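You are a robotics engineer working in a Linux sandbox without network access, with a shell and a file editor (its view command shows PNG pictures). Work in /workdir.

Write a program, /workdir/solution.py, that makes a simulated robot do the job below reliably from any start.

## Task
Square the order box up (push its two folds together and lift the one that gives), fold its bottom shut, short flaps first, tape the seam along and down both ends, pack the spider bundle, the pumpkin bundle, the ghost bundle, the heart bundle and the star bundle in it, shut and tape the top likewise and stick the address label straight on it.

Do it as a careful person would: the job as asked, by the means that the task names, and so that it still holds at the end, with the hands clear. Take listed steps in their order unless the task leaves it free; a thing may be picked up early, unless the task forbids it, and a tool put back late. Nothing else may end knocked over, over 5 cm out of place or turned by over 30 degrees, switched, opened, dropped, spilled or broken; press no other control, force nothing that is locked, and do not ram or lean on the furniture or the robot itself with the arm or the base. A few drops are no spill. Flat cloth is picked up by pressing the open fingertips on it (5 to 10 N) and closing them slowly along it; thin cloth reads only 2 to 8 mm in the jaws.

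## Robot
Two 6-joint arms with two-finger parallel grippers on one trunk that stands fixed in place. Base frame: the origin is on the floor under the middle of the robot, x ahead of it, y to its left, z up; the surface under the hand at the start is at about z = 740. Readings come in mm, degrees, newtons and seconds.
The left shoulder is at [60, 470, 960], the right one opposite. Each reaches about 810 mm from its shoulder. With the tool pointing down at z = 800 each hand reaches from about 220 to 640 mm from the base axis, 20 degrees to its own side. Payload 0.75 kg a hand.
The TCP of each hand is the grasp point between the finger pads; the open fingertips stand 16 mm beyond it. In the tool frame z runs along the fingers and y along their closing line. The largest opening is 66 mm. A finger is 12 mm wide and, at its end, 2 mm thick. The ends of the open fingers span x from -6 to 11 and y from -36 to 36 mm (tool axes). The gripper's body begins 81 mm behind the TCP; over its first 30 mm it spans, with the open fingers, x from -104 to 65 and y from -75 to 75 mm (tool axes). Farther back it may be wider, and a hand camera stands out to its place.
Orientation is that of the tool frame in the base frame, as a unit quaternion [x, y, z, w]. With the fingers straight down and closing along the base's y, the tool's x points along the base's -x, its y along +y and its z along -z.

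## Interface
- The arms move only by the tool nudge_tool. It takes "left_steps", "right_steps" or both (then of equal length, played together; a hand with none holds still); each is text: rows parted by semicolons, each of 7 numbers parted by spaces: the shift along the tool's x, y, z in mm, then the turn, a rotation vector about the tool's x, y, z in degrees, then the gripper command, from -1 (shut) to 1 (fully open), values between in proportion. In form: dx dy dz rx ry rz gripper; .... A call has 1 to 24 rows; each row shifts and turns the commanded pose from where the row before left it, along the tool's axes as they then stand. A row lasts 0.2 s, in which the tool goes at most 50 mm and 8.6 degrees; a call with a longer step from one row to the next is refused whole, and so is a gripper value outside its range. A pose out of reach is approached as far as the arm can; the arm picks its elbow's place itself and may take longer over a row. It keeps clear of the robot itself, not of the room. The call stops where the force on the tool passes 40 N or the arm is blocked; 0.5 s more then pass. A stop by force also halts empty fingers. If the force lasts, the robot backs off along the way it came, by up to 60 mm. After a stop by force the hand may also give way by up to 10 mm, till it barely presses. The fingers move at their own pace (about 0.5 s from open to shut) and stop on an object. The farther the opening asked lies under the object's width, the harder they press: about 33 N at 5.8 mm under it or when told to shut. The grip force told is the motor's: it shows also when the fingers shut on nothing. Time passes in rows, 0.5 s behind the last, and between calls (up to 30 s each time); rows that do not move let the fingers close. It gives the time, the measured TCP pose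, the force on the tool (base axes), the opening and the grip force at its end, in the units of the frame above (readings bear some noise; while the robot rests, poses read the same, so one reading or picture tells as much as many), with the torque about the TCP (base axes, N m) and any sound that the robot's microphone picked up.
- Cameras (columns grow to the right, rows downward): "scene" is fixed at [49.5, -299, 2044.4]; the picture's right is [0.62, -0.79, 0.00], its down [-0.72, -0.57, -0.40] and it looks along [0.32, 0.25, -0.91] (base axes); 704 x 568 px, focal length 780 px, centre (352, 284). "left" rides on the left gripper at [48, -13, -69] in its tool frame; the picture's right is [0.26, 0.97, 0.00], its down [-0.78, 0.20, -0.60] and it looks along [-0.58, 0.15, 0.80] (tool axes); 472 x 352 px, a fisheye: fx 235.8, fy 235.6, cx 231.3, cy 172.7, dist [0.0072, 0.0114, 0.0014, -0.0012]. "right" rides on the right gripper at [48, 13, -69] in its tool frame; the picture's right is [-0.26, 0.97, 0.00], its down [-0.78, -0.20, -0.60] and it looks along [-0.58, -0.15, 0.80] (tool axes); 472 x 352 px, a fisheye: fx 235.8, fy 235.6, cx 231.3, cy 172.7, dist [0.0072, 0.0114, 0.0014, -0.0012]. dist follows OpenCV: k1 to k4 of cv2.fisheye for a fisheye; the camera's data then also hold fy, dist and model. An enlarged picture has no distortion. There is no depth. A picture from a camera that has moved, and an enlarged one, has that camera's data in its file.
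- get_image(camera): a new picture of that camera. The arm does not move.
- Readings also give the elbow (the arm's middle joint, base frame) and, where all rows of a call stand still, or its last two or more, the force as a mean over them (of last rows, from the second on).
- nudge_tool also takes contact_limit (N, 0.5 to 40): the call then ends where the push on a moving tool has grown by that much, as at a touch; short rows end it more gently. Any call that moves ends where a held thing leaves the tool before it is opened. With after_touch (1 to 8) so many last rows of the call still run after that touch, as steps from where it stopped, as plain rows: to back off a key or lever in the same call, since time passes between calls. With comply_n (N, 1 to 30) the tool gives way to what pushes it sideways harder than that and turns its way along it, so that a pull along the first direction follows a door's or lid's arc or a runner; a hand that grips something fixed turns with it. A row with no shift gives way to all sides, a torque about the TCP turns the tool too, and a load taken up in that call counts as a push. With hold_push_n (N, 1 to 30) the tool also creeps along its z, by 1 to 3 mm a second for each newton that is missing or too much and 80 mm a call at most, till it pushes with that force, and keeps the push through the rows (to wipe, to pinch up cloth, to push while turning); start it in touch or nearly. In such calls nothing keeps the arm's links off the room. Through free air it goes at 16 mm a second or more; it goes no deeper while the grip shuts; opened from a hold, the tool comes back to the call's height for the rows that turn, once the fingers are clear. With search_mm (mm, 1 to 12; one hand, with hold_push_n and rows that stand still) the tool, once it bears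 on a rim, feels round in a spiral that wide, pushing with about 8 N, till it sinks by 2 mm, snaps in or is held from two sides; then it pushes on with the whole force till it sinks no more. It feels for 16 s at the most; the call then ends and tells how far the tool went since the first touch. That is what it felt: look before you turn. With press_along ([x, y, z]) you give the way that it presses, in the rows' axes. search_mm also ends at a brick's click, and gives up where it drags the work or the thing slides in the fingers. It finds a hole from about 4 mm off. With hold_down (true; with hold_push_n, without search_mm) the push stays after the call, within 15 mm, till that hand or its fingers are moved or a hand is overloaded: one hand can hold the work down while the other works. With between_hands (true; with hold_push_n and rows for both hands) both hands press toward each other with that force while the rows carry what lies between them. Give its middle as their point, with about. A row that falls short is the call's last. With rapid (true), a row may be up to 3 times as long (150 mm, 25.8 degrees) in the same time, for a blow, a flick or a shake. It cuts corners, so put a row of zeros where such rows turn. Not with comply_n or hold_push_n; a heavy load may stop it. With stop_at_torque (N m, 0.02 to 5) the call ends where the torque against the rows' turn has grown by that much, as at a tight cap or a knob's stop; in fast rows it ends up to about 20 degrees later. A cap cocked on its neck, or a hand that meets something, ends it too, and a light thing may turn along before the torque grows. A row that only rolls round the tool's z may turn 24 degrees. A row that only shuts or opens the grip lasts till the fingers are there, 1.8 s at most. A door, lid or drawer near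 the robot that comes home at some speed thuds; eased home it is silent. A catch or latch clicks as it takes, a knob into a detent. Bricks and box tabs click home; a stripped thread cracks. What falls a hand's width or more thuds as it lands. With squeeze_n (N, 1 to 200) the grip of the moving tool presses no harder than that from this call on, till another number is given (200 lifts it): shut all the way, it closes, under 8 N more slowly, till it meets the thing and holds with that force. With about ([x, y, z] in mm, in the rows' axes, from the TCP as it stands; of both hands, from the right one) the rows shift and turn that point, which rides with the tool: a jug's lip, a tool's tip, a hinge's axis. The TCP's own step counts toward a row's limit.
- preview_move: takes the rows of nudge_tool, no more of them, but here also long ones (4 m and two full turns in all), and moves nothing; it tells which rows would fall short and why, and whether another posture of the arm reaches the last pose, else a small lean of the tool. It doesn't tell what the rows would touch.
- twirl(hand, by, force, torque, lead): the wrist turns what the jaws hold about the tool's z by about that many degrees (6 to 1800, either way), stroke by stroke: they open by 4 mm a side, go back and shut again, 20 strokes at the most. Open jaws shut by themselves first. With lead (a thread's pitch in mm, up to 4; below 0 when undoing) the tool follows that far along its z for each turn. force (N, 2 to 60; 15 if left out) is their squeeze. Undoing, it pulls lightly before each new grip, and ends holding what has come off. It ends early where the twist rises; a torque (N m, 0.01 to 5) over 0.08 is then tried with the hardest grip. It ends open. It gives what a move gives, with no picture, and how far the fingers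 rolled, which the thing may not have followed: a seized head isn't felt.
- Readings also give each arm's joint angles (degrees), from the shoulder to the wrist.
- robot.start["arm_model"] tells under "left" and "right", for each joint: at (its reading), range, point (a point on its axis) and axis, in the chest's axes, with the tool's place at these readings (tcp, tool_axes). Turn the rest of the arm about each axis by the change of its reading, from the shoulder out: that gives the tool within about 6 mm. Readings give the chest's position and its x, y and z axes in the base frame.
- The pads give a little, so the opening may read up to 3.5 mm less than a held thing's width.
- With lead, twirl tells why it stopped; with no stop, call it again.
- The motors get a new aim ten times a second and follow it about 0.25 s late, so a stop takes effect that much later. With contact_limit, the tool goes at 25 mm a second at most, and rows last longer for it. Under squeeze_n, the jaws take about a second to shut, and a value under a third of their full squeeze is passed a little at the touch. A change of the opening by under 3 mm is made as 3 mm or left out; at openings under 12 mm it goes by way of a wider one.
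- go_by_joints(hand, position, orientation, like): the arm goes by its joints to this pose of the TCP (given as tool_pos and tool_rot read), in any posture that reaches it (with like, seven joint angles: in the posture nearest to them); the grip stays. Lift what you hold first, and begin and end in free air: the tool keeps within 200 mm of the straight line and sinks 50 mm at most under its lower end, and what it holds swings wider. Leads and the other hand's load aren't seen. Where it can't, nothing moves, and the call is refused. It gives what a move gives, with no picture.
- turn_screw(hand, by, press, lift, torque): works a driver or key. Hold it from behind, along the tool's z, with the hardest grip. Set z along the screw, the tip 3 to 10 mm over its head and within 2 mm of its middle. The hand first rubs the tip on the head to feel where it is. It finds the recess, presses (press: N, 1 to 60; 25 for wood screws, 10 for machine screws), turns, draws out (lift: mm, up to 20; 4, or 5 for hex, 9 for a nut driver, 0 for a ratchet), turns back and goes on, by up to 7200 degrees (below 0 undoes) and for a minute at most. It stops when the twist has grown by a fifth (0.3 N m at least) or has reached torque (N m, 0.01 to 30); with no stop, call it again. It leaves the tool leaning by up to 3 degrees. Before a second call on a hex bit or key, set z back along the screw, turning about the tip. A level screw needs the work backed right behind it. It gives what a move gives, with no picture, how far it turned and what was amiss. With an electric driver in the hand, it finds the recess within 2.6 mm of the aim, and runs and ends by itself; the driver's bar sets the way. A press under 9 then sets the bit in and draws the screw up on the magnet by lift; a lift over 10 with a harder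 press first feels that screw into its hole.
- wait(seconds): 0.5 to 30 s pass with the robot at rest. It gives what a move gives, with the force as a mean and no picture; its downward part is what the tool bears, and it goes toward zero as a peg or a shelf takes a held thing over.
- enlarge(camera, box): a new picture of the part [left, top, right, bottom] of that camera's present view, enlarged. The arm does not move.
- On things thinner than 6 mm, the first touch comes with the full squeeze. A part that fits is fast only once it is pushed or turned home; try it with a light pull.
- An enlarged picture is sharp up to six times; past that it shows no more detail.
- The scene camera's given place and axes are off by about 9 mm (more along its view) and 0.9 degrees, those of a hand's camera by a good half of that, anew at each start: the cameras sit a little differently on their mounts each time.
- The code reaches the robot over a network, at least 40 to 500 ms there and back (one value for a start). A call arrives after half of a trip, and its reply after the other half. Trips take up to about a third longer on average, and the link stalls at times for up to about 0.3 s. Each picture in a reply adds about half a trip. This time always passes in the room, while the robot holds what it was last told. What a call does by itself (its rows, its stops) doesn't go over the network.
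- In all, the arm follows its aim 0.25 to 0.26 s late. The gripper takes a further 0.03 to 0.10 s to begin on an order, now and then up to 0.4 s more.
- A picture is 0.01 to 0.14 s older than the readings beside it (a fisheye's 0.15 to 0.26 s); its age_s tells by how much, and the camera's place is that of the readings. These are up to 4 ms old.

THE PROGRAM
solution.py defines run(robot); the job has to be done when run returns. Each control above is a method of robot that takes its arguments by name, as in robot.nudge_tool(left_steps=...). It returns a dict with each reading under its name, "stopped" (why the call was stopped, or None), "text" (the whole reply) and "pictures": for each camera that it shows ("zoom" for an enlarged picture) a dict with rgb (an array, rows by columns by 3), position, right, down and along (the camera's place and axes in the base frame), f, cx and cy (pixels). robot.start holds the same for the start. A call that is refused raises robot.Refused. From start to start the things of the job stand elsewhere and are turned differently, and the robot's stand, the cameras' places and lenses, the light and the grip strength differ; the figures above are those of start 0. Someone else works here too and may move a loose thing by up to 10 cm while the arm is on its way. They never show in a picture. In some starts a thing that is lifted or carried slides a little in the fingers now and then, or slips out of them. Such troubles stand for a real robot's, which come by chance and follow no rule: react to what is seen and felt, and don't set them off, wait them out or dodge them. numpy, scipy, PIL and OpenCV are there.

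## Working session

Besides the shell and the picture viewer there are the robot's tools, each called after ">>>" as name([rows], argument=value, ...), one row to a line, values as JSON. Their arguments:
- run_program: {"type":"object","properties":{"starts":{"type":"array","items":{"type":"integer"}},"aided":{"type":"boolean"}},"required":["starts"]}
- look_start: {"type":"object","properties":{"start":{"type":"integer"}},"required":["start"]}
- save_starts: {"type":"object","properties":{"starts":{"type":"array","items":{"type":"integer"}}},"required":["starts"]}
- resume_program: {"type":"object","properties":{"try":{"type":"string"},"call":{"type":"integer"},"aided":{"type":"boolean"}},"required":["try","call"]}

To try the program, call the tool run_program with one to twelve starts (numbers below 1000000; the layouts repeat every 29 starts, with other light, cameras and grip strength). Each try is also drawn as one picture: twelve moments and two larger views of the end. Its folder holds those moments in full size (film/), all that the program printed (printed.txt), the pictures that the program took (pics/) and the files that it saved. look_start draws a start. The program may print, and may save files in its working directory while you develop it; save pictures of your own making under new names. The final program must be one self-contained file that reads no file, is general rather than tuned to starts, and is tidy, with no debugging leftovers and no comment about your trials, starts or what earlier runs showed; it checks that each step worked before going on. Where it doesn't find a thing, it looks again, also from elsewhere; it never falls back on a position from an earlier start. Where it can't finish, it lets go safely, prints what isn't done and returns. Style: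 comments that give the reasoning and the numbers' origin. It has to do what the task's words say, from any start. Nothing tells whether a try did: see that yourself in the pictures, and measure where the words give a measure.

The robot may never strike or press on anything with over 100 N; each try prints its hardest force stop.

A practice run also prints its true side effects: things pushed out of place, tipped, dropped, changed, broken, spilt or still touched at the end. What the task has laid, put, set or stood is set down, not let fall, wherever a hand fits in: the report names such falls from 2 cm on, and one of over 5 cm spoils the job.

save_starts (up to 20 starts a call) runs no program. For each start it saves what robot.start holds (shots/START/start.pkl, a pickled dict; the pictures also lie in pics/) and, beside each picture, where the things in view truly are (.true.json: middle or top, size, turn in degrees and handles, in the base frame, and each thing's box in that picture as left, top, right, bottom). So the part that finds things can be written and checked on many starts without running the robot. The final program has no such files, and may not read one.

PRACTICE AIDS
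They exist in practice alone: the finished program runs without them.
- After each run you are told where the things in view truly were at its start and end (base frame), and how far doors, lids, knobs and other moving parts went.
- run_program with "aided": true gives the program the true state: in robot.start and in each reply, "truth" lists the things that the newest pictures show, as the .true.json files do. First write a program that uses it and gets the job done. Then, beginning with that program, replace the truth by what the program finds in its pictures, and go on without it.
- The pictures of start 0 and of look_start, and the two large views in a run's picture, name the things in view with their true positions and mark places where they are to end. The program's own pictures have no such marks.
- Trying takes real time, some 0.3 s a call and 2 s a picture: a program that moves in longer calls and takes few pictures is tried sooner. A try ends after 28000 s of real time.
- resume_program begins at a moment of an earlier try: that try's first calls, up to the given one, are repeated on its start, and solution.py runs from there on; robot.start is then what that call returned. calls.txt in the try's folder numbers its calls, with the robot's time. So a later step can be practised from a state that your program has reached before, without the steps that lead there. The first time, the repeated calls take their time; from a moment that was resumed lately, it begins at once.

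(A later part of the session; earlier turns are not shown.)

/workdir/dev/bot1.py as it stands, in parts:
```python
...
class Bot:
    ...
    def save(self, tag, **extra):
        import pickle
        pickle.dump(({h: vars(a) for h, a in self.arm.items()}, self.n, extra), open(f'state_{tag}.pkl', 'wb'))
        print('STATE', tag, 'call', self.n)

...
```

>>> run_program(starts=[217,216,226,227,228,229,230,231,245,246,249,270])

```text
start 217: the program ran to its end; ended at 1487 s after 679 calls; force stops 0; side effects: none; picture: runs/091_start217/film.png
truly, at the start (base frame, mm): spider bundle middle [592.0, 190.0, 769.0], turned -89.0 degrees; order box inside top [443.0, -61.0, 818.0], turned -95.0 degrees; pumpkin bundle middle [499.0, 235.0, 769.0], turned -89.0 degrees; ghost bundle middle [501.0, 141.0, 769.0], turned -89.0 degrees; heart bundle middle [404.0, 233.0, 769.0], turned -89.0 degrees; star bundle middle [406.0, 139.0, 769.0], turned -89.0 degrees; address label middle [665.0, -283.0, 815.0], turned -90.0 degrees; order box back bottom flap middle [387.0, -207.0, 751.0], turned to 0.0 degrees (shut 90.0, open 0.0); order box back wall middle [470.0, -214.0, 751.0], turned to 178.0 degrees (shut 90.0, open 0.0); order box front bottom flap middle [399.0, -57.0, 742.0], turned to 0.0 degrees (shut 90.0, open 0.0); order box left bottom flap middle [406.0, -23.0, 748.0], turned to 0.0 degrees (shut 90.0, open 0.0); order box left wall middle [486.0, -29.0, 748.0], turned to 2.0 degrees (shut 90.0, open 0.0); order box back top flap middle [554.0, -221.0, 751.0], turned to 0.0 degrees (shut 90.0, open 0.0); order box front top flap middle [566.0, -71.0, 742.0], turned to 0.0 degrees (shut 90.0, open 0.0); order box left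 top flap middle [566.0, -36.0, 748.0], turned to 0.0 degrees (shut 90.0, open 0.0); order picking board middle [497.0, 188.0, 747.0], turned -89.0 degrees
truly, at the end (base frame, mm): order box middle [465.0, -33.0, 787.0], turned -52.0 degrees; order box inside top [404.0, -80.0, 748.0], turned -52.0 degrees; address label middle [433.0, -59.0, 836.0], turned 38.0 degrees; folded orange t-shirt middle [530.0, -735.0, 771.0], turned -89.0 degrees; folded orange t-shirt middle [540.0, -731.0, 750.0], turned -91.0 degrees; air coupler middle [585.0, 710.0, 770.0], turned -90.0 degrees; red dot pointer middle [585.0, 780.0, 772.0], turned -90.0 degrees; red tape gun middle [526.0, -460.0, 769.0], turned -14.0 degrees
truly, parts that move: order box back bottom flap turns from 90 (shut) to 0 (open) degrees: 0 at the start, -6.4 to 90.6 on the way, 90 at the end; order box back wall turns from 90 (shut) to 0 (open) degrees: 178 at the start, 45 to 178 on the way, 90.7 at the end; order box front bottom flap turns from 90 (shut) to 0 (open) degrees: 0 at the start, -0.8 to 90.6 on the way, 90 at the end; order box left bottom flap turns from 90 (shut) to 0 (open) degrees: 0 at the start, -39.4 to 141.5 on the way, 89.7 at the end; order box left wall turns from 90 (shut) to 0 (open) degrees: 2 at the start, 2 to 135 on the way, 89.3 at the end; order box back top flap turns from 90 (shut) to 0 (open) degrees: 0 at the start, -0.1 to 90.4 on the way, 89.7 at the end; order box front top flap turns from 90 (shut) to 0 (open) degrees: 0 at the start, -0.6 to 90.4 on the way, 90.3 at the end; order box left top flap turns from 90 (shut) to 0 (open) degrees: 0 at the start, -25.2 to 131.6 on the way, 90 at the end
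Trying again, because the box does not look as it should.
Trying again, because the box does not look as it should.
The box is packed, taped and labelled.

start 216: the program ran to its end; ended at 1571 s after 756 calls; force stops 0; side effects: none; picture: runs/091_start216/film.png
truly, at the start (base frame, mm): order box middle [496.0, -1.0, 742.0], turned -89.0 degrees; spider bundle middle [607.0, 237.0, 769.0], turned -91.0 degrees; order box inside top [457.0, -2.0, 818.0], turned -89.0 degrees; pumpkin bundle middle [516.0, 285.0, 769.0], turned -91.0 degrees; ghost bundle middle [514.0, 191.0, 769.0], turned -91.0 degrees; heart bundle middle [421.0, 287.0, 769.0], turned -91.0 degrees; star bundle middle [419.0, 193.0, 769.0], turned -91.0 degrees; address label middle [655.0, -239.0, 815.0], turned -103.0 degrees; order box front bottom flap middle [413.0, -2.0, 742.0], turned to 0.0 degrees (shut 90.0, open 0.0); order box left bottom flap middle [416.0, 33.0, 748.0], turned to 0.0 degrees (shut 90.0, open 0.0); order picking board middle [512.0, 238.0, 747.0], turned -91.0 degrees; order box back bottom flap middle [414.0, -152.0, 751.0], turned to 0.0 degrees (shut 90.0, open 0.0); order box left wall middle [496.0, 34.0, 748.0], turned to 2.0 degrees (shut 90.0, open 0.0); order box back wall middle [498.0, -151.0, 751.0], turned to 178.0 degrees (shut 90.0, open 0.0); dust cap middle [585.0, 410.0, 760.0], turned -90.0 degrees; order box left top flap middle [576.0, 35.0, 748.0], turned to 0.0 degrees (shut 90.0, open 0.0)
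truly, at the end (base frame, mm): order box middle [465.0, -11.0, 787.0], turned -60.0 degrees; address label middle [431.0, -28.0, 835.0], turned 31.0 degrees; folded orange t-shirt middle [530.0, -685.0, 771.0], turned -89.0 degrees; folded orange t-shirt middle [540.0, -681.0, 750.0], turned -91.0 degrees; air coupler middle [585.0, 760.0, 770.0], turned -90.0 degrees; red tape gun middle [499.0, -437.0, 769.0], turned -7.0 degrees; red dot pointer middle [585.0, 830.0, 772.0], turned -90.0 degrees; spacer ring middle [585.0, 480.0, 764.0], turned -90.0 degrees
truly, parts that move: order box front bottom flap turns from 90 (shut) to 0 (open) degrees: 0 at the start, -0.9 to 90.4 on the way, 90 at the end; order box left bottom flap turns from 90 (shut) to 0 (open) degrees: 0 at the start, -40.2 to 142.3 on the way, 89.7 at the end; order box back bottom flap turns from 90 (shut) to 0 (open) degrees: 0 at the start, -6.4 to 90.4 on the way, 90 at the end; order box left wall turns from 90 (shut) to 0 (open) degrees: 2 at the start, 2 to 135 on the way, 89.4 at the end; order box back wall turns from 90 (shut) to 0 (open) degrees: 178 at the start, 45 to 178 on the way, 90.6 at the end; order box left top flap turns from 90 (shut) to 0 (open) degrees: 0 at the start, -21.7 to 131.6 on the way, 90 at the end; order box front top flap turns from 90 (shut) to 0 (open) degrees: 0 at the start, -0.1 to 90.3 on the way, 90.3 at the end; order box back top flap turns from 90 (shut) to 0 (open) degrees: 0 at the start, -0.6 to 90.3 on the way, 89.7 at the end
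The tape is missing at 3 of 41 spots.
Trying again, because the box does not look as it should.
The box is packed, taped and labelled.

start 226: the program ran to its end; ended at 1898 s after 912 calls; force stops 0; side effects: none; picture: runs/091_start226/film.png
truly, at the start (base frame, mm): order box middle [457.0, -77.0, 742.0], turned -121.0 degrees; spider bundle middle [347.0, 354.0, 769.0], turned 6.0 degrees; order box inside top [423.0, -57.0, 818.0], turned -121.0 degrees; pumpkin bundle middle [309.0, 257.0, 769.0], turned 6.0 degrees; ghost bundle middle [403.0, 267.0, 769.0], turned 6.0 degrees; heart bundle middle [319.0, 163.0, 769.0], turned 6.0 degrees; star bundle middle [413.0, 173.0, 769.0], turned 6.0 degrees; address label middle [612.0, -294.0, 815.0], turned -96.0 degrees; dust cap middle [535.0, 360.0, 760.0], turned -90.0 degrees; order box front bottom flap middle [385.0, -34.0, 742.0], turned to 0.0 degrees (shut 90.0, open 0.0); order box left bottom flap middle [407.0, -6.0, 748.0], turned to 0.0 degrees (shut 90.0, open 0.0); order box back bottom flap middle [308.0, -163.0, 751.0], turned to 0.0 degrees (shut 90.0, open 0.0); spacer ring middle [535.0, 430.0, 764.0], turned -90.0 degrees; order box left wall middle [475.0, -47.0, 748.0], turned to 2.0 degrees (shut 90.0, open 0.0); focus lens middle [600.0, 360.0, 763.0], turned -90.0 degrees; order box back wall middle [380.0, -206.0, 751.0], turned to 178.0 degrees (shut 90.0, open 0.0)
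truly, at the end (base frame, mm): order box middle [461.0, -26.0, 787.0], turned -51.0 degrees; address label middle [429.0, -52.0, 836.0], turned 39.0 degrees; folded orange t-shirt middle [480.0, -735.0, 771.0], turned -89.0 degrees; folded orange t-shirt middle [490.0, -731.0, 750.0], turned -91.0 degrees; red tape gun middle [477.0, -452.0, 769.0], turned 12.0 degrees; spacer ring middle [535.0, 430.0, 764.0], turned -90.0 degrees
truly, parts that move: order box front bottom flap turns from 90 (shut) to 0 (open) degrees: 0 at the start, -1.1 to 90.4 on the way, 90 at the end; order box left bottom flap turns from 90 (shut) to 0 (open) degrees: 0 at the start, -38.9 to 140.3 on the way, 89.7 at the end; order box back bottom flap turns from 90 (shut) to 0 (open) degrees: 0 at the start, -5.9 to 90.4 on the way, 90 at the end; order box left wall turns from 90 (shut) to 0 (open) degrees: 2 at the start, 2 to 135 on the way, 89.5 at the end; order box back wall turns from 90 (shut) to 0 (open) degrees: 178 at the start, 45 to 178 on the way, 90.5 at the end; order box front top flap turns from 90 (shut) to 0 (open) degrees: 0 at the start, -0.4 to 90.4 on the way, 90.3 at the end; order box left top flap turns from 90 (shut) to 0 (open) degrees: 0 at the start, -22.1 to 131.6 on the way, 90 at the end; order box back top flap turns from 90 (shut) to 0 (open) degrees: 0 at the start, -0.9 to 90.4 on the way, 89.6 at the end
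The tape is missing at 8 of 41 spots.
The tape is missing at 8 of 41 spots.
Trying again, because the fingers have missed the star bundle.
The box is packed, taped and labelled.

start 227: the program ran to its end; ended at 1627 s after 768 calls; force stops 0; side effects: none; picture: runs/091_start227/film.png
truly, at the start (base frame, mm): spider bundle middle [513.0, 160.0, 769.0], turned -87.0 degrees; order box inside top [352.0, -107.0, 818.0], turned -109.0 degrees; pumpkin bundle middle [419.0, 202.0, 769.0], turned -87.0 degrees; ghost bundle middle [424.0, 108.0, 769.0], turned -87.0 degrees; heart bundle middle [324.0, 197.0, 769.0], turned -87.0 degrees; star bundle middle [329.0, 103.0, 769.0], turned -87.0 degrees; address label middle [590.0, -340.0, 815.0], turned -78.0 degrees; order picking board middle [418.0, 155.0, 747.0], turned -87.0 degrees; order box back bottom flap middle [261.0, -235.0, 751.0], turned to 0.0 degrees (shut 90.0, open 0.0); order box front bottom flap middle [310.0, -93.0, 742.0], turned to 0.0 degrees (shut 90.0, open 0.0); order box left bottom flap middle [325.0, -61.0, 748.0], turned to 0.0 degrees (shut 90.0, open 0.0); order box back wall middle [341.0, -262.0, 751.0], turned to 178.0 degrees (shut 90.0, open 0.0); order box left wall middle [401.0, -87.0, 748.0], turned to 2.0 degrees (shut 90.0, open 0.0); order box back top flap middle [420.0, -289.0, 751.0], turned to 0.0 degrees (shut 90.0, open 0.0); order box front top flap middle [469.0, -147.0, 742.0], turned to 0.0 degrees (shut 90.0, open 0.0); order box left top flap middle [476.0, -113.0, 748.0], turned to 0.0 degrees (shut 90.0, open 0.0)
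truly, at the end (base frame, mm): order box middle [447.0, -55.0, 787.0], turned -46.0 degrees; order box inside top [391.0, -108.0, 748.0], turned -46.0 degrees; address label middle [421.0, -81.0, 835.0], turned 44.0 degrees; red tape gun middle [419.0, -549.0, 769.0], turned 6.0 degrees; folded orange t-shirt middle [430.0, -785.0, 771.0], turned -89.0 degrees; folded orange t-shirt middle [440.0, -781.0, 750.0], turned -91.0 degrees; spacer ring middle [485.0, 380.0, 764.0], turned -90.0 degrees
truly, parts that move: order box back bottom flap turns from 90 (shut) to 0 (open) degrees: 0 at the start, -6.4 to 90.4 on the way, 90 at the end; order box front bottom flap turns from 90 (shut) to 0 (open) degrees: 0 at the start, -1.8 to 90.4 on the way, 90 at the end; order box left bottom flap turns from 90 (shut) to 0 (open) degrees: 0 at the start, -38.1 to 140 on the way, 89.7 at the end; order box back wall turns from 90 (shut) to 0 (open) degrees: 178 at the start, 45 to 178 on the way, 90.8 at the end; order box left wall turns from 90 (shut) to 0 (open) degrees: 2 at the start, 2 to 135 on the way, 89.2 at the end; order box back top flap turns from 90 (shut) to 0 (open) degrees: 0 at the start, -0.3 to 90.3 on the way, 89.7 at the end; order box front top flap turns from 90 (shut) to 0 (open) degrees: 0 at the start, -0.2 to 90.3 on the way, 90.3 at the end; order box left top flap turns from 90 (shut) to 0 (open) degrees: 0 at the start, -23.9 to 131.6 on the way, 90 at the end
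Trying again, because stopped in row 9 (right hand): the held thing left the tool; the commanded pose is now the measured one.
Trying again, because the fingers have missed the pumpkin bundle.
The box is packed, taped and labelled.

start 228: the program ran to its end; ended at 1619 s after 670 calls; force stops 0; side effects: none; picture: runs/091_start228/film.png
truly, at the start (base frame, mm): order box middle [389.0, 46.0, 742.0], turned -114.0 degrees; spider bundle middle [481.0, 296.0, 769.0], turned -90.0 degrees; order box inside top [352.0, 62.0, 818.0], turned -114.0 degrees; pumpkin bundle middle [389.0, 343.0, 769.0], turned -90.0 degrees; ghost bundle middle [389.0, 249.0, 769.0], turned -90.0 degrees; heart bundle middle [294.0, 342.0, 769.0], turned -90.0 degrees; star bundle middle [294.0, 248.0, 769.0], turned -90.0 degrees; address label middle [569.0, -200.0, 815.0], turned -100.0 degrees; order picking board middle [386.0, 296.0, 747.0], turned -90.0 degrees; order box back bottom flap middle [252.0, -58.0, 751.0], turned to 0.0 degrees (shut 90.0, open 0.0); order box back wall middle [328.0, -91.0, 751.0], turned to 178.0 degrees (shut 90.0, open 0.0); order box front bottom flap middle [312.0, 80.0, 742.0], turned to 0.0 degrees (shut 90.0, open 0.0); order box left bottom flap middle [330.0, 110.0, 748.0], turned to 0.0 degrees (shut 90.0, open 0.0); order box left wall middle [403.0, 78.0, 748.0], turned to 2.0 degrees (shut 90.0, open 0.0); dust cap middle [485.0, 460.0, 760.0], turned -90.0 degrees; order box back top flap middle [405.0, -125.0, 751.0], turned to 0.0 degrees (shut 90.0, open 0.0)
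truly, at the end (base frame, mm): order box middle [385.0, 18.0, 787.0], turned -51.0 degrees; address label middle [361.0, -7.0, 836.0], turned 38.0 degrees; folded orange t-shirt middle [430.0, -635.0, 771.0], turned -89.0 degrees; folded orange t-shirt middle [440.0, -630.0, 750.0], turned -91.0 degrees; spacer ring middle [485.0, 530.0, 764.0], turned -90.0 degrees; dust cap middle [485.0, 460.0, 760.0], turned -90.0 degrees; seal ring middle [550.0, 530.0, 763.0], turned -90.0 degrees; red tape gun middle [424.0, -379.0, 769.0], turned 1.0 degrees; lens parts board middle [550.0, 495.0, 751.0], turned -90.0 degrees; focus lens middle [550.0, 460.0, 763.0], turned -90.0 degrees
truly, parts that move: order box back bottom flap turns from 90 (shut) to 0 (open) degrees: 0 at the start, -8.5 to 90.5 on the way, 90 at the end; order box back wall turns from 90 (shut) to 0 (open) degrees: 178 at the start, 45 to 178 on the way, 90.6 at the end; order box front bottom flap turns from 90 (shut) to 0 (open) degrees: 0 at the start, -0.2 to 90.4 on the way, 90 at the end; order box left bottom flap turns from 90 (shut) to 0 (open) degrees: 0 at the start, -40.6 to 139.7 on the way, 89.7 at the end; order box left wall turns from 90 (shut) to 0 (open) degrees: 2 at the start, 2 to 135 on the way, 89.4 at the end; order box back top flap turns from 90 (shut) to 0 (open) degrees: 0 at the start, 0 to 90.4 on the way, 89.6 at the end; order box front top flap turns from 90 (shut) to 0 (open) degrees: 0 at the start, -0.1 to 90.4 on the way, 90.3 at the end; order box left top flap turns from 90 (shut) to 0 (open) degrees: 0 at the start, -23.4 to 131.7 on the way, 90 at the end
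Trying again, because the fingers have missed the heart bundle.
The box is packed, taped and labelled.

start 229: the program ran to its end; ended at 1871 s after 885 calls; force stops 0; side effects: none; picture: runs/091_start229/film.png
truly, at the start (base frame, mm): order box middle [433.0, -142.0, 742.0], turned -97.0 degrees; spider bundle middle [386.0, 107.0, 769.0], turned 105.0 degrees; order box inside top [394.0, -137.0, 818.0], turned -97.0 degrees; pumpkin bundle middle [487.0, 85.0, 769.0], turned 105.0 degrees; ghost bundle middle [463.0, 176.0, 769.0], turned 105.0 degrees; heart bundle middle [579.0, 109.0, 769.0], turned 105.0 degrees; star bundle middle [555.0, 200.0, 769.0], turned 105.0 degrees; address label middle [629.0, -368.0, 815.0], turned -77.0 degrees; order box left bottom flap middle [358.0, -97.0, 748.0], turned to 0.0 degrees (shut 90.0, open 0.0); order box front bottom flap middle [350.0, -132.0, 742.0], turned to 0.0 degrees (shut 90.0, open 0.0); order box left wall middle [437.0, -107.0, 748.0], turned to 2.0 degrees (shut 90.0, open 0.0); order box back bottom flap middle [331.0, -280.0, 751.0], turned to 0.0 degrees (shut 90.0, open 0.0); red dot pointer middle [535.0, 730.0, 772.0], turned -90.0 degrees; air coupler middle [535.0, 660.0, 770.0], turned -90.0 degrees; order box back wall middle [414.0, -291.0, 751.0], turned to 178.0 degrees (shut 90.0, open 0.0); order box left top flap middle [517.0, -117.0, 748.0], turned to 0.0 degrees (shut 90.0, open 0.0)
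truly, at the end (base frame, mm): order box middle [418.0, -56.0, 787.0], turned -38.0 degrees; order box inside top [371.0, -117.0, 748.0], turned -38.0 degrees; address label middle [395.0, -85.0, 835.0], turned 53.0 degrees; folded orange t-shirt middle [480.0, -785.0, 771.0], turned -89.0 degrees; folded orange t-shirt middle [490.0, -781.0, 750.0], turned -91.0 degrees; red tape gun middle [488.0, -526.0, 769.0], turned 2.0 degrees
truly, parts that move: order box left bottom flap turns from 90 (shut) to 0 (open) degrees: 0 at the start, -39.1 to 140.2 on the way, 89.7 at the end; order box front bottom flap turns from 90 (shut) to 0 (open) degrees: 0 at the start, -1 to 90.4 on the way, 90 at the end; order box left wall turns from 90 (shut) to 0 (open) degrees: 2 at the start, 2 to 135 on the way, 88.8 at the end; order box back bottom flap turns from 90 (shut) to 0 (open) degrees: 0 at the start, -5.6 to 90.4 on the way, 90 at the end; order box back wall turns from 90 (shut) to 0 (open) degrees: 178 at the start, 45 to 178 on the way, 91.2 at the end; order box left top flap turns from 90 (shut) to 0 (open) degrees: 0 at the start, -24.1 to 131.6 on the way, 90 at the end; order box front top flap turns from 90 (shut) to 0 (open) degrees: 0 at the start, -0.2 to 90.3 on the way, 90.3 at the end; order box back top flap turns from 90 (shut) to 0 (open) degrees: 0 at the start, 0 to 90.3 on the way, 89.8 at the end
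The tape is missing at 4 of 41 spots.
The tape is missing at 5 of 41 spots.
The box is packed, taped and labelled.

start 230: the program ran to its end; ended at 1707 s after 718 calls; force stops 0; side effects: none; picture: runs/091_start230/film.png
truly, at the start (base frame, mm): order box middle [477.0, -6.0, 742.0], turned -87.0 degrees; spider bundle middle [558.0, 248.0, 769.0], turned -88.0 degrees; order box inside top [437.0, -8.0, 818.0], turned -87.0 degrees; pumpkin bundle middle [465.0, 291.0, 769.0], turned -88.0 degrees; ghost bundle middle [468.0, 197.0, 769.0], turned -88.0 degrees; heart bundle middle [370.0, 287.0, 769.0], turned -88.0 degrees; star bundle middle [374.0, 193.0, 769.0], turned -88.0 degrees; address label middle [703.0, -240.0, 815.0], turned -104.0 degrees; order box front bottom flap middle [393.0, -10.0, 742.0], turned to 0.0 degrees (shut 90.0, open 0.0); order box back bottom flap middle [400.0, -160.0, 751.0], turned to 0.0 degrees (shut 90.0, open 0.0); order box left bottom flap middle [395.0, 25.0, 748.0], turned to 0.0 degrees (shut 90.0, open 0.0); order picking board middle [464.0, 244.0, 747.0], turned -88.0 degrees; order box back wall middle [483.0, -156.0, 751.0], turned to 178.0 degrees (shut 90.0, open 0.0); order box left wall middle [475.0, 29.0, 748.0], turned to 2.0 degrees (shut 90.0, open 0.0); order box front top flap middle [560.0, -2.0, 742.0], turned to 0.0 degrees (shut 90.0, open 0.0); order box left top flap middle [555.0, 33.0, 748.0], turned to 0.0 degrees (shut 90.0, open 0.0)
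truly, at the end (base frame, mm): order box middle [460.0, -17.0, 787.0], turned -52.0 degrees; address label middle [432.0, -41.0, 835.0], turned 38.0 degrees; folded orange t-shirt middle [530.0, -684.0, 771.0], turned -89.0 degrees; folded orange t-shirt middle [540.0, -680.0, 750.0], turned -91.0 degrees; red tape gun middle [489.0, -402.0, 769.0], turned 22.0 degrees; spacer ring middle [585.0, 480.0, 764.0], turned -90.0 degrees
truly, parts that move: order box front bottom flap turns from 90 (shut) to 0 (open) degrees: 0 at the start, -1.2 to 90.4 on the way, 90 at the end; order box back bottom flap turns from 90 (shut) to 0 (open) degrees: 0 at the start, -6.4 to 90.4 on the way, 90 at the end; order box left bottom flap turns from 90 (shut) to 0 (open) degrees: 0 at the start, -38.2 to 141.3 on the way, 89.7 at the end; order box back wall turns from 90 (shut) to 0 (open) degrees: 178 at the start, 45 to 178 on the way, 90.8 at the end; order box left wall turns from 90 (shut) to 0 (open) degrees: 2 at the start, 2 to 135 on the way, 89.2 at the end; order box front top flap turns from 90 (shut) to 0 (open) degrees: 0 at the start, -0.2 to 90.3 on the way, 90.3 at the end; order box left top flap turns from 90 (shut) to 0 (open) degrees: 0 at the start, -25.3 to 131.6 on the way, 90 at the end; order box back top flap turns from 90 (shut) to 0 (open) degrees: 0 at the start, 0 to 90.3 on the way, 89.6 at the end
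Trying again, because the fingers have missed the ghost bundle.
The box is packed, taped and labelled.

start 231: the program ran to its end; ended at 1883 s after 793 calls; force stops 0; side effects: none; picture: runs/091_start231/film.png
truly, at the start (base frame, mm): order box middle [457.0, -2.0, 742.0], turned -89.0 degrees; spider bundle middle [551.0, 257.0, 769.0], turned -90.0 degrees; order box inside top [418.0, -2.0, 818.0], turned -89.0 degrees; pumpkin bundle middle [459.0, 305.0, 769.0], turned -90.0 degrees; ghost bundle middle [459.0, 211.0, 769.0], turned -90.0 degrees; heart bundle middle [364.0, 306.0, 769.0], turned -90.0 degrees; star bundle middle [364.0, 212.0, 769.0], turned -90.0 degrees; address label middle [619.0, -250.0, 815.0], turned -96.0 degrees; dust cap middle [535.0, 410.0, 760.0], turned -90.0 degrees; order picking board middle [456.0, 258.0, 747.0], turned -90.0 degrees; spacer ring middle [535.0, 480.0, 764.0], turned -90.0 degrees; focus lens middle [600.0, 410.0, 763.0], turned -90.0 degrees; lens parts board middle [600.0, 445.0, 751.0], turned -90.0 degrees; seal ring middle [600.0, 480.0, 763.0], turned -90.0 degrees; air nozzle middle [665.0, 410.0, 775.0], turned -90.0 degrees; order box left bottom flap middle [377.0, 32.0, 748.0], turned to 0.0 degrees (shut 90.0, open 0.0)
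truly, at the end (base frame, mm): order box middle [462.0, -27.0, 787.0], turned -60.0 degrees; address label middle [430.0, -45.0, 835.0], turned 30.0 degrees; folded orange t-shirt middle [480.0, -685.0, 771.0], turned -89.0 degrees; folded orange t-shirt middle [490.0, -681.0, 750.0], turned -91.0 degrees; air coupler middle [535.0, 760.0, 770.0], turned -90.0 degrees; red dot pointer middle [535.0, 830.0, 772.0], turned -90.0 degrees; spacer ring middle [535.0, 480.0, 764.0], turned -90.0 degrees; red tape gun middle [474.0, -419.0, 769.0], turned 19.0 degrees; lock ring middle [603.0, 760.0, 758.0], turned -90.0 degrees; dust cap middle [535.0, 410.0, 760.0], turned -90.0 degrees; mounting parts board middle [600.0, 795.0, 757.0], turned -90.0 degrees
truly, parts that move: order box left bottom flap turns from 90 (shut) to 0 (open) degrees: 0 at the start, -39.7 to 140.8 on the way, 89.7 at the end; order box front bottom flap turns from 90 (shut) to 0 (open) degrees: 0 at the start, -1.5 to 90.4 on the way, 90 at the end; order box back bottom flap turns from 90 (shut) to 0 (open) degrees: 0 at the start, -5.8 to 90.4 on the way, 90 at the end; order box left wall turns from 90 (shut) to 0 (open) degrees: 2 at the start, 2 to 135 on the way, 89.4 at the end; order box back wall turns from 90 (shut) to 0 (open) degrees: 178 at the start, 45 to 178 on the way, 90.6 at the end; order box left top flap turns from 90 (shut) to 0 (open) degrees: 0 at the start, -24.5 to 131.6 on the way, 90 at the end; order box front top flap turns from 90 (shut) to 0 (open) degrees: 0 at the start, -0.5 to 90.3 on the way, 90.3 at the end; order box back top flap turns from 90 (shut) to 0 (open) degrees: 0 at the start, -0.1 to 90.3 on the way, 89.7 at the end
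Trying again, because stopped in row 5 (right hand): the held thing left the tool; the commanded pose is now the measured one.
Trying again, because stopped in row 9 (right hand): the held thing left the tool; the commanded pose is now the measured one.
The tape is missing at 2 of 41 spots.
The box is packed, taped and labelled.

start 245: the program ran to its end; ended at 1626 s after 726 calls; force stops 0; side effects: none; picture: runs/091_start245/film.png
truly, at the start (base frame, mm): order box middle [496.0, -1.0, 742.0], turned -89.0 degrees; spider bundle middle [607.0, 237.0, 769.0], turned -91.0 degrees; order box inside top [457.0, -2.0, 818.0], turned -89.0 degrees; pumpkin bundle middle [516.0, 285.0, 769.0], turned -91.0 degrees; ghost bundle middle [514.0, 191.0, 769.0], turned -91.0 degrees; heart bundle middle [421.0, 287.0, 769.0], turned -91.0 degrees; star bundle middle [419.0, 193.0, 769.0], turned -91.0 degrees; address label middle [655.0, -239.0, 815.0], turned -103.0 degrees; order box front bottom flap middle [413.0, -2.0, 742.0], turned to 0.0 degrees (shut 90.0, open 0.0); order box left bottom flap middle [416.0, 33.0, 748.0], turned to 0.0 degrees (shut 90.0, open 0.0); order picking board middle [512.0, 238.0, 747.0], turned -91.0 degrees; order box back bottom flap middle [414.0, -152.0, 751.0], turned to 0.0 degrees (shut 90.0, open 0.0); order box left wall middle [496.0, 34.0, 748.0], turned to 2.0 degrees (shut 90.0, open 0.0); order box back wall middle [498.0, -151.0, 751.0], turned to 178.0 degrees (shut 90.0, open 0.0); dust cap middle [585.0, 410.0, 760.0], turned -90.0 degrees; focus lens middle [650.0, 410.0, 763.0], turned -90.0 degrees
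truly, at the end (base frame, mm): order box middle [430.0, 12.0, 787.0], turned -75.0 degrees; spider bundle middle [386.0, 2.0, 759.0], turned 16.0 degrees; order box inside top [356.0, -8.0, 748.0], turned -75.0 degrees; pumpkin bundle middle [407.0, -60.0, 762.0], turned 102.0 degrees; address label middle [655.0, -239.0, 815.0], turned -103.0 degrees; folded orange t-shirt middle [530.0, -685.0, 771.0], turned -89.0 degrees; folded orange t-shirt middle [540.0, -681.0, 750.0], turned -91.0 degrees; red tape gun middle [504.0, -437.0, 769.0], turned -8.0 degrees; spacer ring middle [585.0, 480.0, 764.0], turned -90.0 degrees
truly, parts that move: order box front bottom flap turns from 90 (shut) to 0 (open) degrees: 0 at the start, -1.5 to 90.5 on the way, 89.9 at the end; order box left bottom flap turns from 90 (shut) to 0 (open) degrees: 0 at the start, -40.3 to 141.5 on the way, 89.7 at the end; order box back bottom flap turns from 90 (shut) to 0 (open) degrees: 0 at the start, -6.5 to 90.5 on the way, 89.9 at the end; order box left wall turns from 90 (shut) to 0 (open) degrees: 2 at the start, 2 to 135 on the way, 89.6 at the end; order box back wall turns from 90 (shut) to 0 (open) degrees: 178 at the start, 45 to 178 on the way, 90.4 at the end; order box left top flap turns from 90 (shut) to 0 (open) degrees: 0 at the start, -24.1 to 131.6 on the way, 87.2 at the end; order box front top flap turns from 90 (shut) to 0 (open) degrees: 0 at the start, -0.8 to 90.5 on the way, 50.4 at the end; order box back top flap turns from 90 (shut) to 0 (open) degrees: 0 at the start, 0 to 90.3 on the way, 46.2 at the end
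Trying again, because the box does not look as it should.
The tape is missing at 28 of 41 spots.
Trying again, because the right hand cannot turn on to [344. -93. 796.].
Trying again, because the right hand cannot turn on to [ 337. -100.  796.].
Stopped, because the right hand cannot turn on to [ 328. -103.  796.]. Not done: tape the top, stick the label on.

start 246: the program ran to its end; ended at 1466 s after 672 calls; force stops 0; side effects: none; picture: runs/091_start246/film.png
truly, at the start (base frame, mm): order box middle [483.0, -64.0, 742.0], turned -95.0 degrees; spider bundle middle [592.0, 190.0, 769.0], turned -89.0 degrees; order box inside top [443.0, -61.0, 818.0], turned -95.0 degrees; pumpkin bundle middle [499.0, 235.0, 769.0], turned -89.0 degrees; ghost bundle middle [501.0, 141.0, 769.0], turned -89.0 degrees; heart bundle middle [404.0, 233.0, 769.0], turned -89.0 degrees; star bundle middle [406.0, 139.0, 769.0], turned -89.0 degrees; address label middle [665.0, -283.0, 815.0], turned -90.0 degrees; dust cap middle [585.0, 360.0, 760.0], turned -90.0 degrees; order picking board middle [497.0, 188.0, 747.0], turned -89.0 degrees; spacer ring middle [585.0, 430.0, 764.0], turned -90.0 degrees; focus lens middle [650.0, 360.0, 763.0], turned -90.0 degrees; lens parts board middle [650.0, 395.0, 751.0], turned -90.0 degrees; seal ring middle [650.0, 430.0, 763.0], turned -90.0 degrees; air nozzle middle [715.0, 360.0, 775.0], turned -90.0 degrees; order box left bottom flap middle [406.0, -23.0, 748.0], turned to 0.0 degrees (shut 90.0, open 0.0)
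truly, at the end (base frame, mm): order box middle [453.0, -23.0, 787.0], turned -50.0 degrees; order box inside top [394.0, -72.0, 748.0], turned -50.0 degrees; address label middle [427.0, -49.0, 835.0], turned 40.0 degrees; folded orange t-shirt middle [530.0, -735.0, 771.0], turned -89.0 degrees; folded orange t-shirt middle [540.0, -731.0, 750.0], turned -91.0 degrees; air coupler middle [585.0, 710.0, 770.0], turned -90.0 degrees; red tape gun middle [533.0, -451.0, 769.0], turned -13.0 degrees
truly, parts that move: order box left bottom flap turns from 90 (shut) to 0 (open) degrees: 0 at the start, -38.7 to 142.4 on the way, 89.7 at the end; order box front bottom flap turns from 90 (shut) to 0 (open) degrees: 0 at the start, -1.5 to 90.4 on the way, 90 at the end; order box back bottom flap turns from 90 (shut) to 0 (open) degrees: 0 at the start, -6.5 to 90.4 on the way, 90 at the end; order box left wall turns from 90 (shut) to 0 (open) degrees: 2 at the start, 2 to 135 on the way, 89.3 at the end; order box back wall turns from 90 (shut) to 0 (open) degrees: 178 at the start, 45 to 178 on the way, 90.7 at the end; order box left top flap turns from 90 (shut) to 0 (open) degrees: 0 at the start, -25.3 to 131.6 on the way, 90 at the end; order box front top flap turns from 90 (shut) to 0 (open) degrees: 0 at the start, 0 to 90.3 on the way, 90.3 at the end; order box back top flap turns from 90 (shut) to 0 (open) degrees: 0 at the start, 0 to 90.3 on the way, 89.7 at the end
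The box is packed, taped and labelled.

start 249: the program ran to its end; ended at 1637 s after 670 calls; force stops 0; side effects: none; picture: runs/091_start249/film.png
truly, at the start (base frame, mm): order box middle [444.0, -106.0, 742.0], turned -88.0 degrees; spider bundle middle [357.0, 115.0, 769.0], turned 171.0 degrees; order box inside top [404.0, -108.0, 818.0], turned -88.0 degrees; pumpkin bundle middle [418.0, 198.0, 769.0], turned 171.0 degrees; ghost bundle middle [325.0, 214.0, 769.0], turned 171.0 degrees; heart bundle middle [433.0, 292.0, 769.0], turned 171.0 degrees; star bundle middle [340.0, 307.0, 769.0], turned 171.0 degrees; address label middle [628.0, -270.0, 815.0], turned -93.0 degrees; order box left bottom flap middle [362.0, -74.0, 748.0], turned to 0.0 degrees (shut 90.0, open 0.0); order box front bottom flap middle [360.0, -109.0, 742.0], turned to 0.0 degrees (shut 90.0, open 0.0); order box left wall middle [442.0, -71.0, 748.0], turned to 2.0 degrees (shut 90.0, open 0.0); order picking board middle [372.0, 209.0, 747.0], turned 171.0 degrees; order box back bottom flap middle [366.0, -259.0, 751.0], turned to 0.0 degrees (shut 90.0, open 0.0); order box left top flap middle [522.0, -68.0, 748.0], turned to 0.0 degrees (shut 90.0, open 0.0); order box back wall middle [450.0, -256.0, 751.0], turned to 178.0 degrees (shut 90.0, open 0.0); order box front top flap middle [527.0, -103.0, 742.0], turned to 0.0 degrees (shut 90.0, open 0.0)
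truly, at the end (base frame, mm): order box middle [413.0, -34.0, 787.0], turned -45.0 degrees; address label middle [389.0, -64.0, 835.0], turned 45.0 degrees; folded orange t-shirt middle [480.0, -735.0, 771.0], turned -89.0 degrees; folded orange t-shirt middle [490.0, -731.0, 750.0], turned -91.0 degrees; red tape gun middle [462.0, -456.0, 769.0], turned 9.0 degrees; spacer ring middle [535.0, 430.0, 764.0], turned -90.0 degrees
truly, parts that move: order box left bottom flap turns from 90 (shut) to 0 (open) degrees: 0 at the start, -38.2 to 140.4 on the way, 89.7 at the end; order box front bottom flap turns from 90 (shut) to 0 (open) degrees: 0 at the start, -0.6 to 90.4 on the way, 90 at the end; order box left wall turns from 90 (shut) to 0 (open) degrees: 2 at the start, 2 to 135 on the way, 89 at the end; order box back bottom flap turns from 90 (shut) to 0 (open) degrees: 0 at the start, -5.6 to 90.4 on the way, 90 at the end; order box left top flap turns from 90 (shut) to 0 (open) degrees: 0 at the start, -24 to 131.7 on the way, 90 at the end; order box back wall turns from 90 (shut) to 0 (open) degrees: 178 at the start, 45 to 178 on the way, 91 at the end; order box front top flap turns from 90 (shut) to 0 (open) degrees: 0 at the start, -0.1 to 90.3 on the way, 90.3 at the end; order box back top flap turns from 90 (shut) to 0 (open) degrees: 0 at the start, -0.3 to 90.3 on the way, 89.6 at the end
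The box is packed, taped and labelled.

start 270: the program ran to its end; ended at 1759 s after 766 calls; force stops 0; side effects: none; picture: runs/091_start270/film.png
truly, at the start (base frame, mm): spider bundle middle [348.0, 57.0, 769.0], turned -179.0 degrees; order box inside top [535.0, -129.0, 818.0], turned -159.0 degrees; pumpkin bundle middle [394.0, 150.0, 769.0], turned -179.0 degrees; ghost bundle middle [300.0, 148.0, 769.0], turned -179.0 degrees; heart bundle middle [393.0, 245.0, 769.0], turned -179.0 degrees; star bundle middle [299.0, 243.0, 769.0], turned -179.0 degrees; address label middle [632.0, -390.0, 815.0], turned -90.0 degrees; order picking board middle [347.0, 152.0, 747.0], turned -179.0 degrees; order box back bottom flap middle [379.0, -141.0, 751.0], turned to 0.0 degrees (shut 90.0, open 0.0); order box back wall middle [409.0, -219.0, 751.0], turned to 178.0 degrees (shut 90.0, open 0.0); dust cap middle [535.0, 260.0, 760.0], turned -90.0 degrees; spacer ring middle [535.0, 330.0, 764.0], turned -90.0 degrees; order box front bottom flap middle [520.0, -88.0, 742.0], turned to 0.0 degrees (shut 90.0, open 0.0); order box back top flap middle [439.0, -298.0, 751.0], turned to 0.0 degrees (shut 90.0, open 0.0); focus lens middle [600.0, 260.0, 763.0], turned -90.0 degrees; order box left bottom flap middle [554.0, -79.0, 748.0], turned to 0.0 degrees (shut 90.0, open 0.0)
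truly, at the end (base frame, mm): order box middle [371.0, -73.0, 787.0], turned -37.0 degrees; address label middle [351.0, -108.0, 836.0], turned 53.0 degrees; red tape gun middle [491.0, -575.0, 769.0], turned 1.0 degrees; air coupler middle [535.0, 610.0, 770.0], turned -90.0 degrees; folded orange t-shirt middle [480.0, -835.0, 771.0], turned -89.0 degrees; folded orange t-shirt middle [490.0, -831.0, 750.0], turned -91.0 degrees; lock ring middle [603.0, 610.0, 758.0], turned -90.0 degrees; mounting parts board middle [600.0, 645.0, 757.0], turned -90.0 degrees
truly, parts that move: order box back bottom flap turns from 90 (shut) to 0 (open) degrees: 0 at the start, -5.8 to 90.4 on the way, 90 at the end; order box back wall turns from 90 (shut) to 0 (open) degrees: 178 at the start, 45 to 178 on the way, 90.5 at the end; order box front bottom flap turns from 90 (shut) to 0 (open) degrees: 0 at the start, -0.1 to 90.4 on the way, 90 at the end; order box back top flap turns from 90 (shut) to 0 (open) degrees: 0 at the start, 0 to 90.3 on the way, 89.7 at the end; order box left bottom flap turns from 90 (shut) to 0 (open) degrees: 0 at the start, -39.4 to 141.3 on the way, 89.7 at the end; order box right bottom flap turns from 90 (shut) to 0 (open) degrees: -0 at the start, -0 to 136.3 on the way, 89.7 at the end; order box left wall turns from 90 (shut) to 0 (open) degrees: 2 at the start, 2 to 135 on the way, 89.5 at the end; order box right wall turns from 90 (shut) to 0 (open) degrees: 2 at the start, 2 to 135 on the way, 89.5 at the end
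The tape is missing at 5 of 41 spots.
The box is packed, taped and labelled.
```

```bash
cd /workdir; md5sum solution.py solution_091.py; ls runs/091_start245 runs/091_start245/film; python3 - <<'E'
from PIL import Image, ImageDraw
S=[217,216,226,227,228,229,230,231,245,246,249,270]
im=Image.open('runs/091_start226/film.png'); print(im.size)
E
```

```text
a2175632da9d2eff3ecb54719412d185  solution.py
a2175632da9d2eff3ecb54719412d185  solution_091.py
runs/091_start245:
calls.txt
film
film.png
pics
printed.txt
solution.py

runs/091_start245/film:
00_0s.png
01_44s.png
02_97s.png
03_142s.png
04_244s.png
05_388s.png
06_602s.png
07_786s.png
08_972s.png
09_1102s.png
10_1362s.png
11_1626s.png
(1280, 1000)
```

View /workdir/runs/091_start245/film.png

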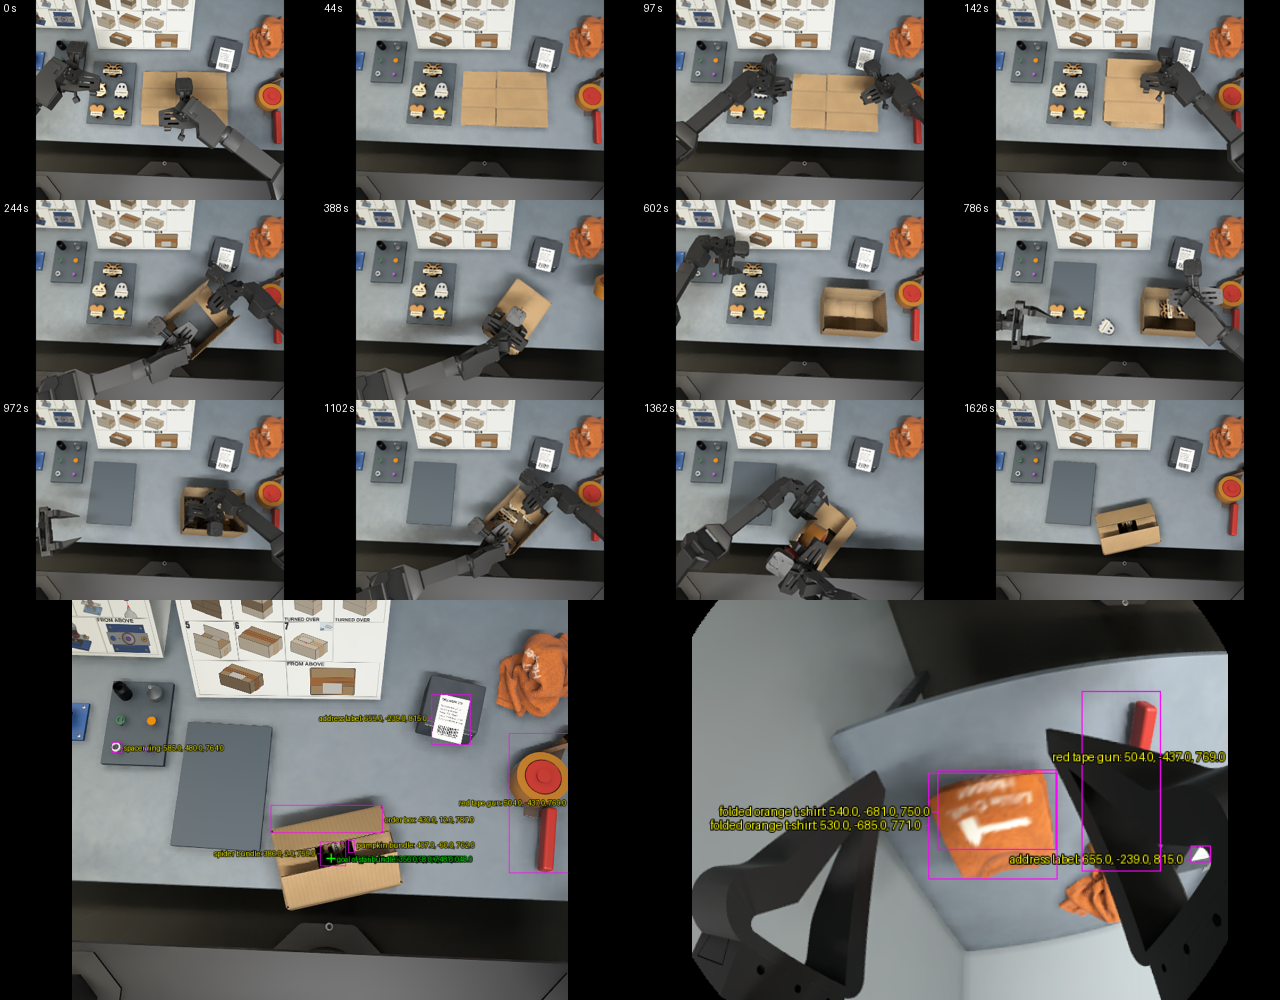

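```bash
cd /workdir; python3 - <<'E'
from PIL import Image, ImageDraw
import glob
S=[217,216,226,227,228,229,230,231,246,249,270]
W=420
out=Image.new('RGB',(W*4,W*3))
for i,s in enumerate(S):
    f=sorted(glob.glob(f'runs/091_start{s}/film/*.png'))[-1]
    im=Image.open(f).convert('RGB')
    if i==0: print(im.size)
    w,h=im.size
    c=im.crop((int(w*.36),int(h*.28),int(w*.36)+int(w*.42),int(h*.28)+int(w*.42))).resize((W,W),Image.LANCZOS)
    ImageDraw.Draw(c).text((5,5),str(s),fill=(255,255,0))
    out.paste(c,(W*(i%4),W*(i//4)))
out.save('v/ends091.png')
E
for s in 226 229 270 231; do echo == $s; ls runs/091_start$s/pics | grep png | tail -22 | tr '\n' ' '; echo; done; grep -n "tape is missing" -B32 -A14 solution.py | sed -n 1,110p
```

```text
(640, 400)
== 226
854_left.png 855_zoom.png 857_left.png 858_zoom.png 871_left.png 872_zoom.png 881_zoom.png 922_left.png 923_right.png 924_zoom.png 928_left.png 929_right.png 930_zoom.png 937_left.png 938_right.png 939_zoom.png 941_right.png 953_right.png 954_left.png 955_zoom.png 957_zoom.png 975_zoom.png 
== 229
835_left.png 836_zoom.png 838_left.png 839_zoom.png 849_left.png 850_zoom.png 858_zoom.png 896_left.png 897_right.png 898_zoom.png 902_left.png 903_right.png 904_zoom.png 911_left.png 912_right.png 913_zoom.png 915_right.png 925_right.png 926_left.png 927_zoom.png 929_zoom.png 949_zoom.png 
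== 270
716_left.png 717_zoom.png 719_left.png 720_zoom.png 729_left.png 730_zoom.png 738_zoom.png 773_left.png 774_right.png 775_zoom.png 779_left.png 780_right.png 781_zoom.png 789_left.png 790_right.png 791_zoom.png 793_right.png 806_right.png 807_left.png 808_zoom.png 810_zoom.png 829_zoom.png 
== 231
744_left.png 745_zoom.png 747_left.png 748_zoom.png 757_left.png 758_zoom.png 766_zoom.png 803_left.png 804_right.png 805_zoom.png 809_left.png 810_right.png 811_zoom.png 818_left.png 819_right.png 820_zoom.png 822_right.png 835_right.png 836_left.png 837_zoom.png 839_zoom.png 857_zoom.png 
2120-        if self.lag(*HANDS) > 16:
2121-            raise Trouble('the long flaps do not shut')
2122-        self.call('wait', seconds=15)
2123-        self.go(mm=8, touching=True, **both([{hand: on_long_flap(top, hand, angle, off) for hand in HANDS}
2124-                                             for angle, off in ((88, 0), (75, 0), (60, 0), (45, 3), (45, 45))]))
2125-        self.box.flaps = np.array([45, 88, 45, 88.0])
2126-        self.see(*CAMERAS, moved=(20, 8), flaps=(10, 2, 10, 2))
2127-        if self.box.flaps[[0, 2]].min() < 25:
2128-            raise Trouble('a long flap has sprung back')
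2129-
2130-    # ------------------------------------------------------------ taping
2131-
2132-    def tape_seam(self):
2133-        """Where the tape has not taken, another strip goes over it. It takes within some 14 mm of the seam only, and
2134-        the gun swings toward the robot when it is pressed, so the roller is aimed a little beyond."""
2135-        shapes = with_flaps((45, 88, 45, 88), (90, 90, 90, 90))
2136-        for self.aside in (7, 2, 12, 5, 9):
2137-            self.again(lambda: self.slide_box(self.choose_taping()), shapes)
2138-            self.again(self.take_gun, shapes)
2139-            try:
2140-                self.hold_flaps()
2141-                self.tape_right_end()
2142-                self.tape_along()
2143-                self.tape_left_end()
2144-            except Trouble as trouble:
2145-                print(f'Putting the gun back, because {trouble}.')
2146-                self.back_off()
2147-            self.again(self.put_gun_back, shapes)
2148-            bare = self.again(self.bare_spots, shapes)
2149-            # One spot alone may be lost in a glint.
2150-            if not (bare[1:] & bare[:-1]).any():
2151-                return
2152:            print(f'The tape is missing at {bare.sum()} of {len(bare)} spots.')
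2153-            self.find_box(shapes)
2154-        if bare.sum() > 5:
2155-            raise Trouble('the tape does not take all along')
2156-        print('A short stretch of the tape may not have taken.')
2157-
2158-    def take_gun(self):
2159-        """The hand's own camera has the last word on where the handle is."""
2160-        arm = self.arm['right']
2161-        if arm.load is not None and arm.width > 15:
2162-            return
2163-        # A gun that has slipped out goes back to where it was first taken.
2164-        arm.carry(None, arm.way_back)
2165-        for _ in range(4):
2166-            self.to(right=over_gun(self.gun, self.gun_twist(self.gun)))
```

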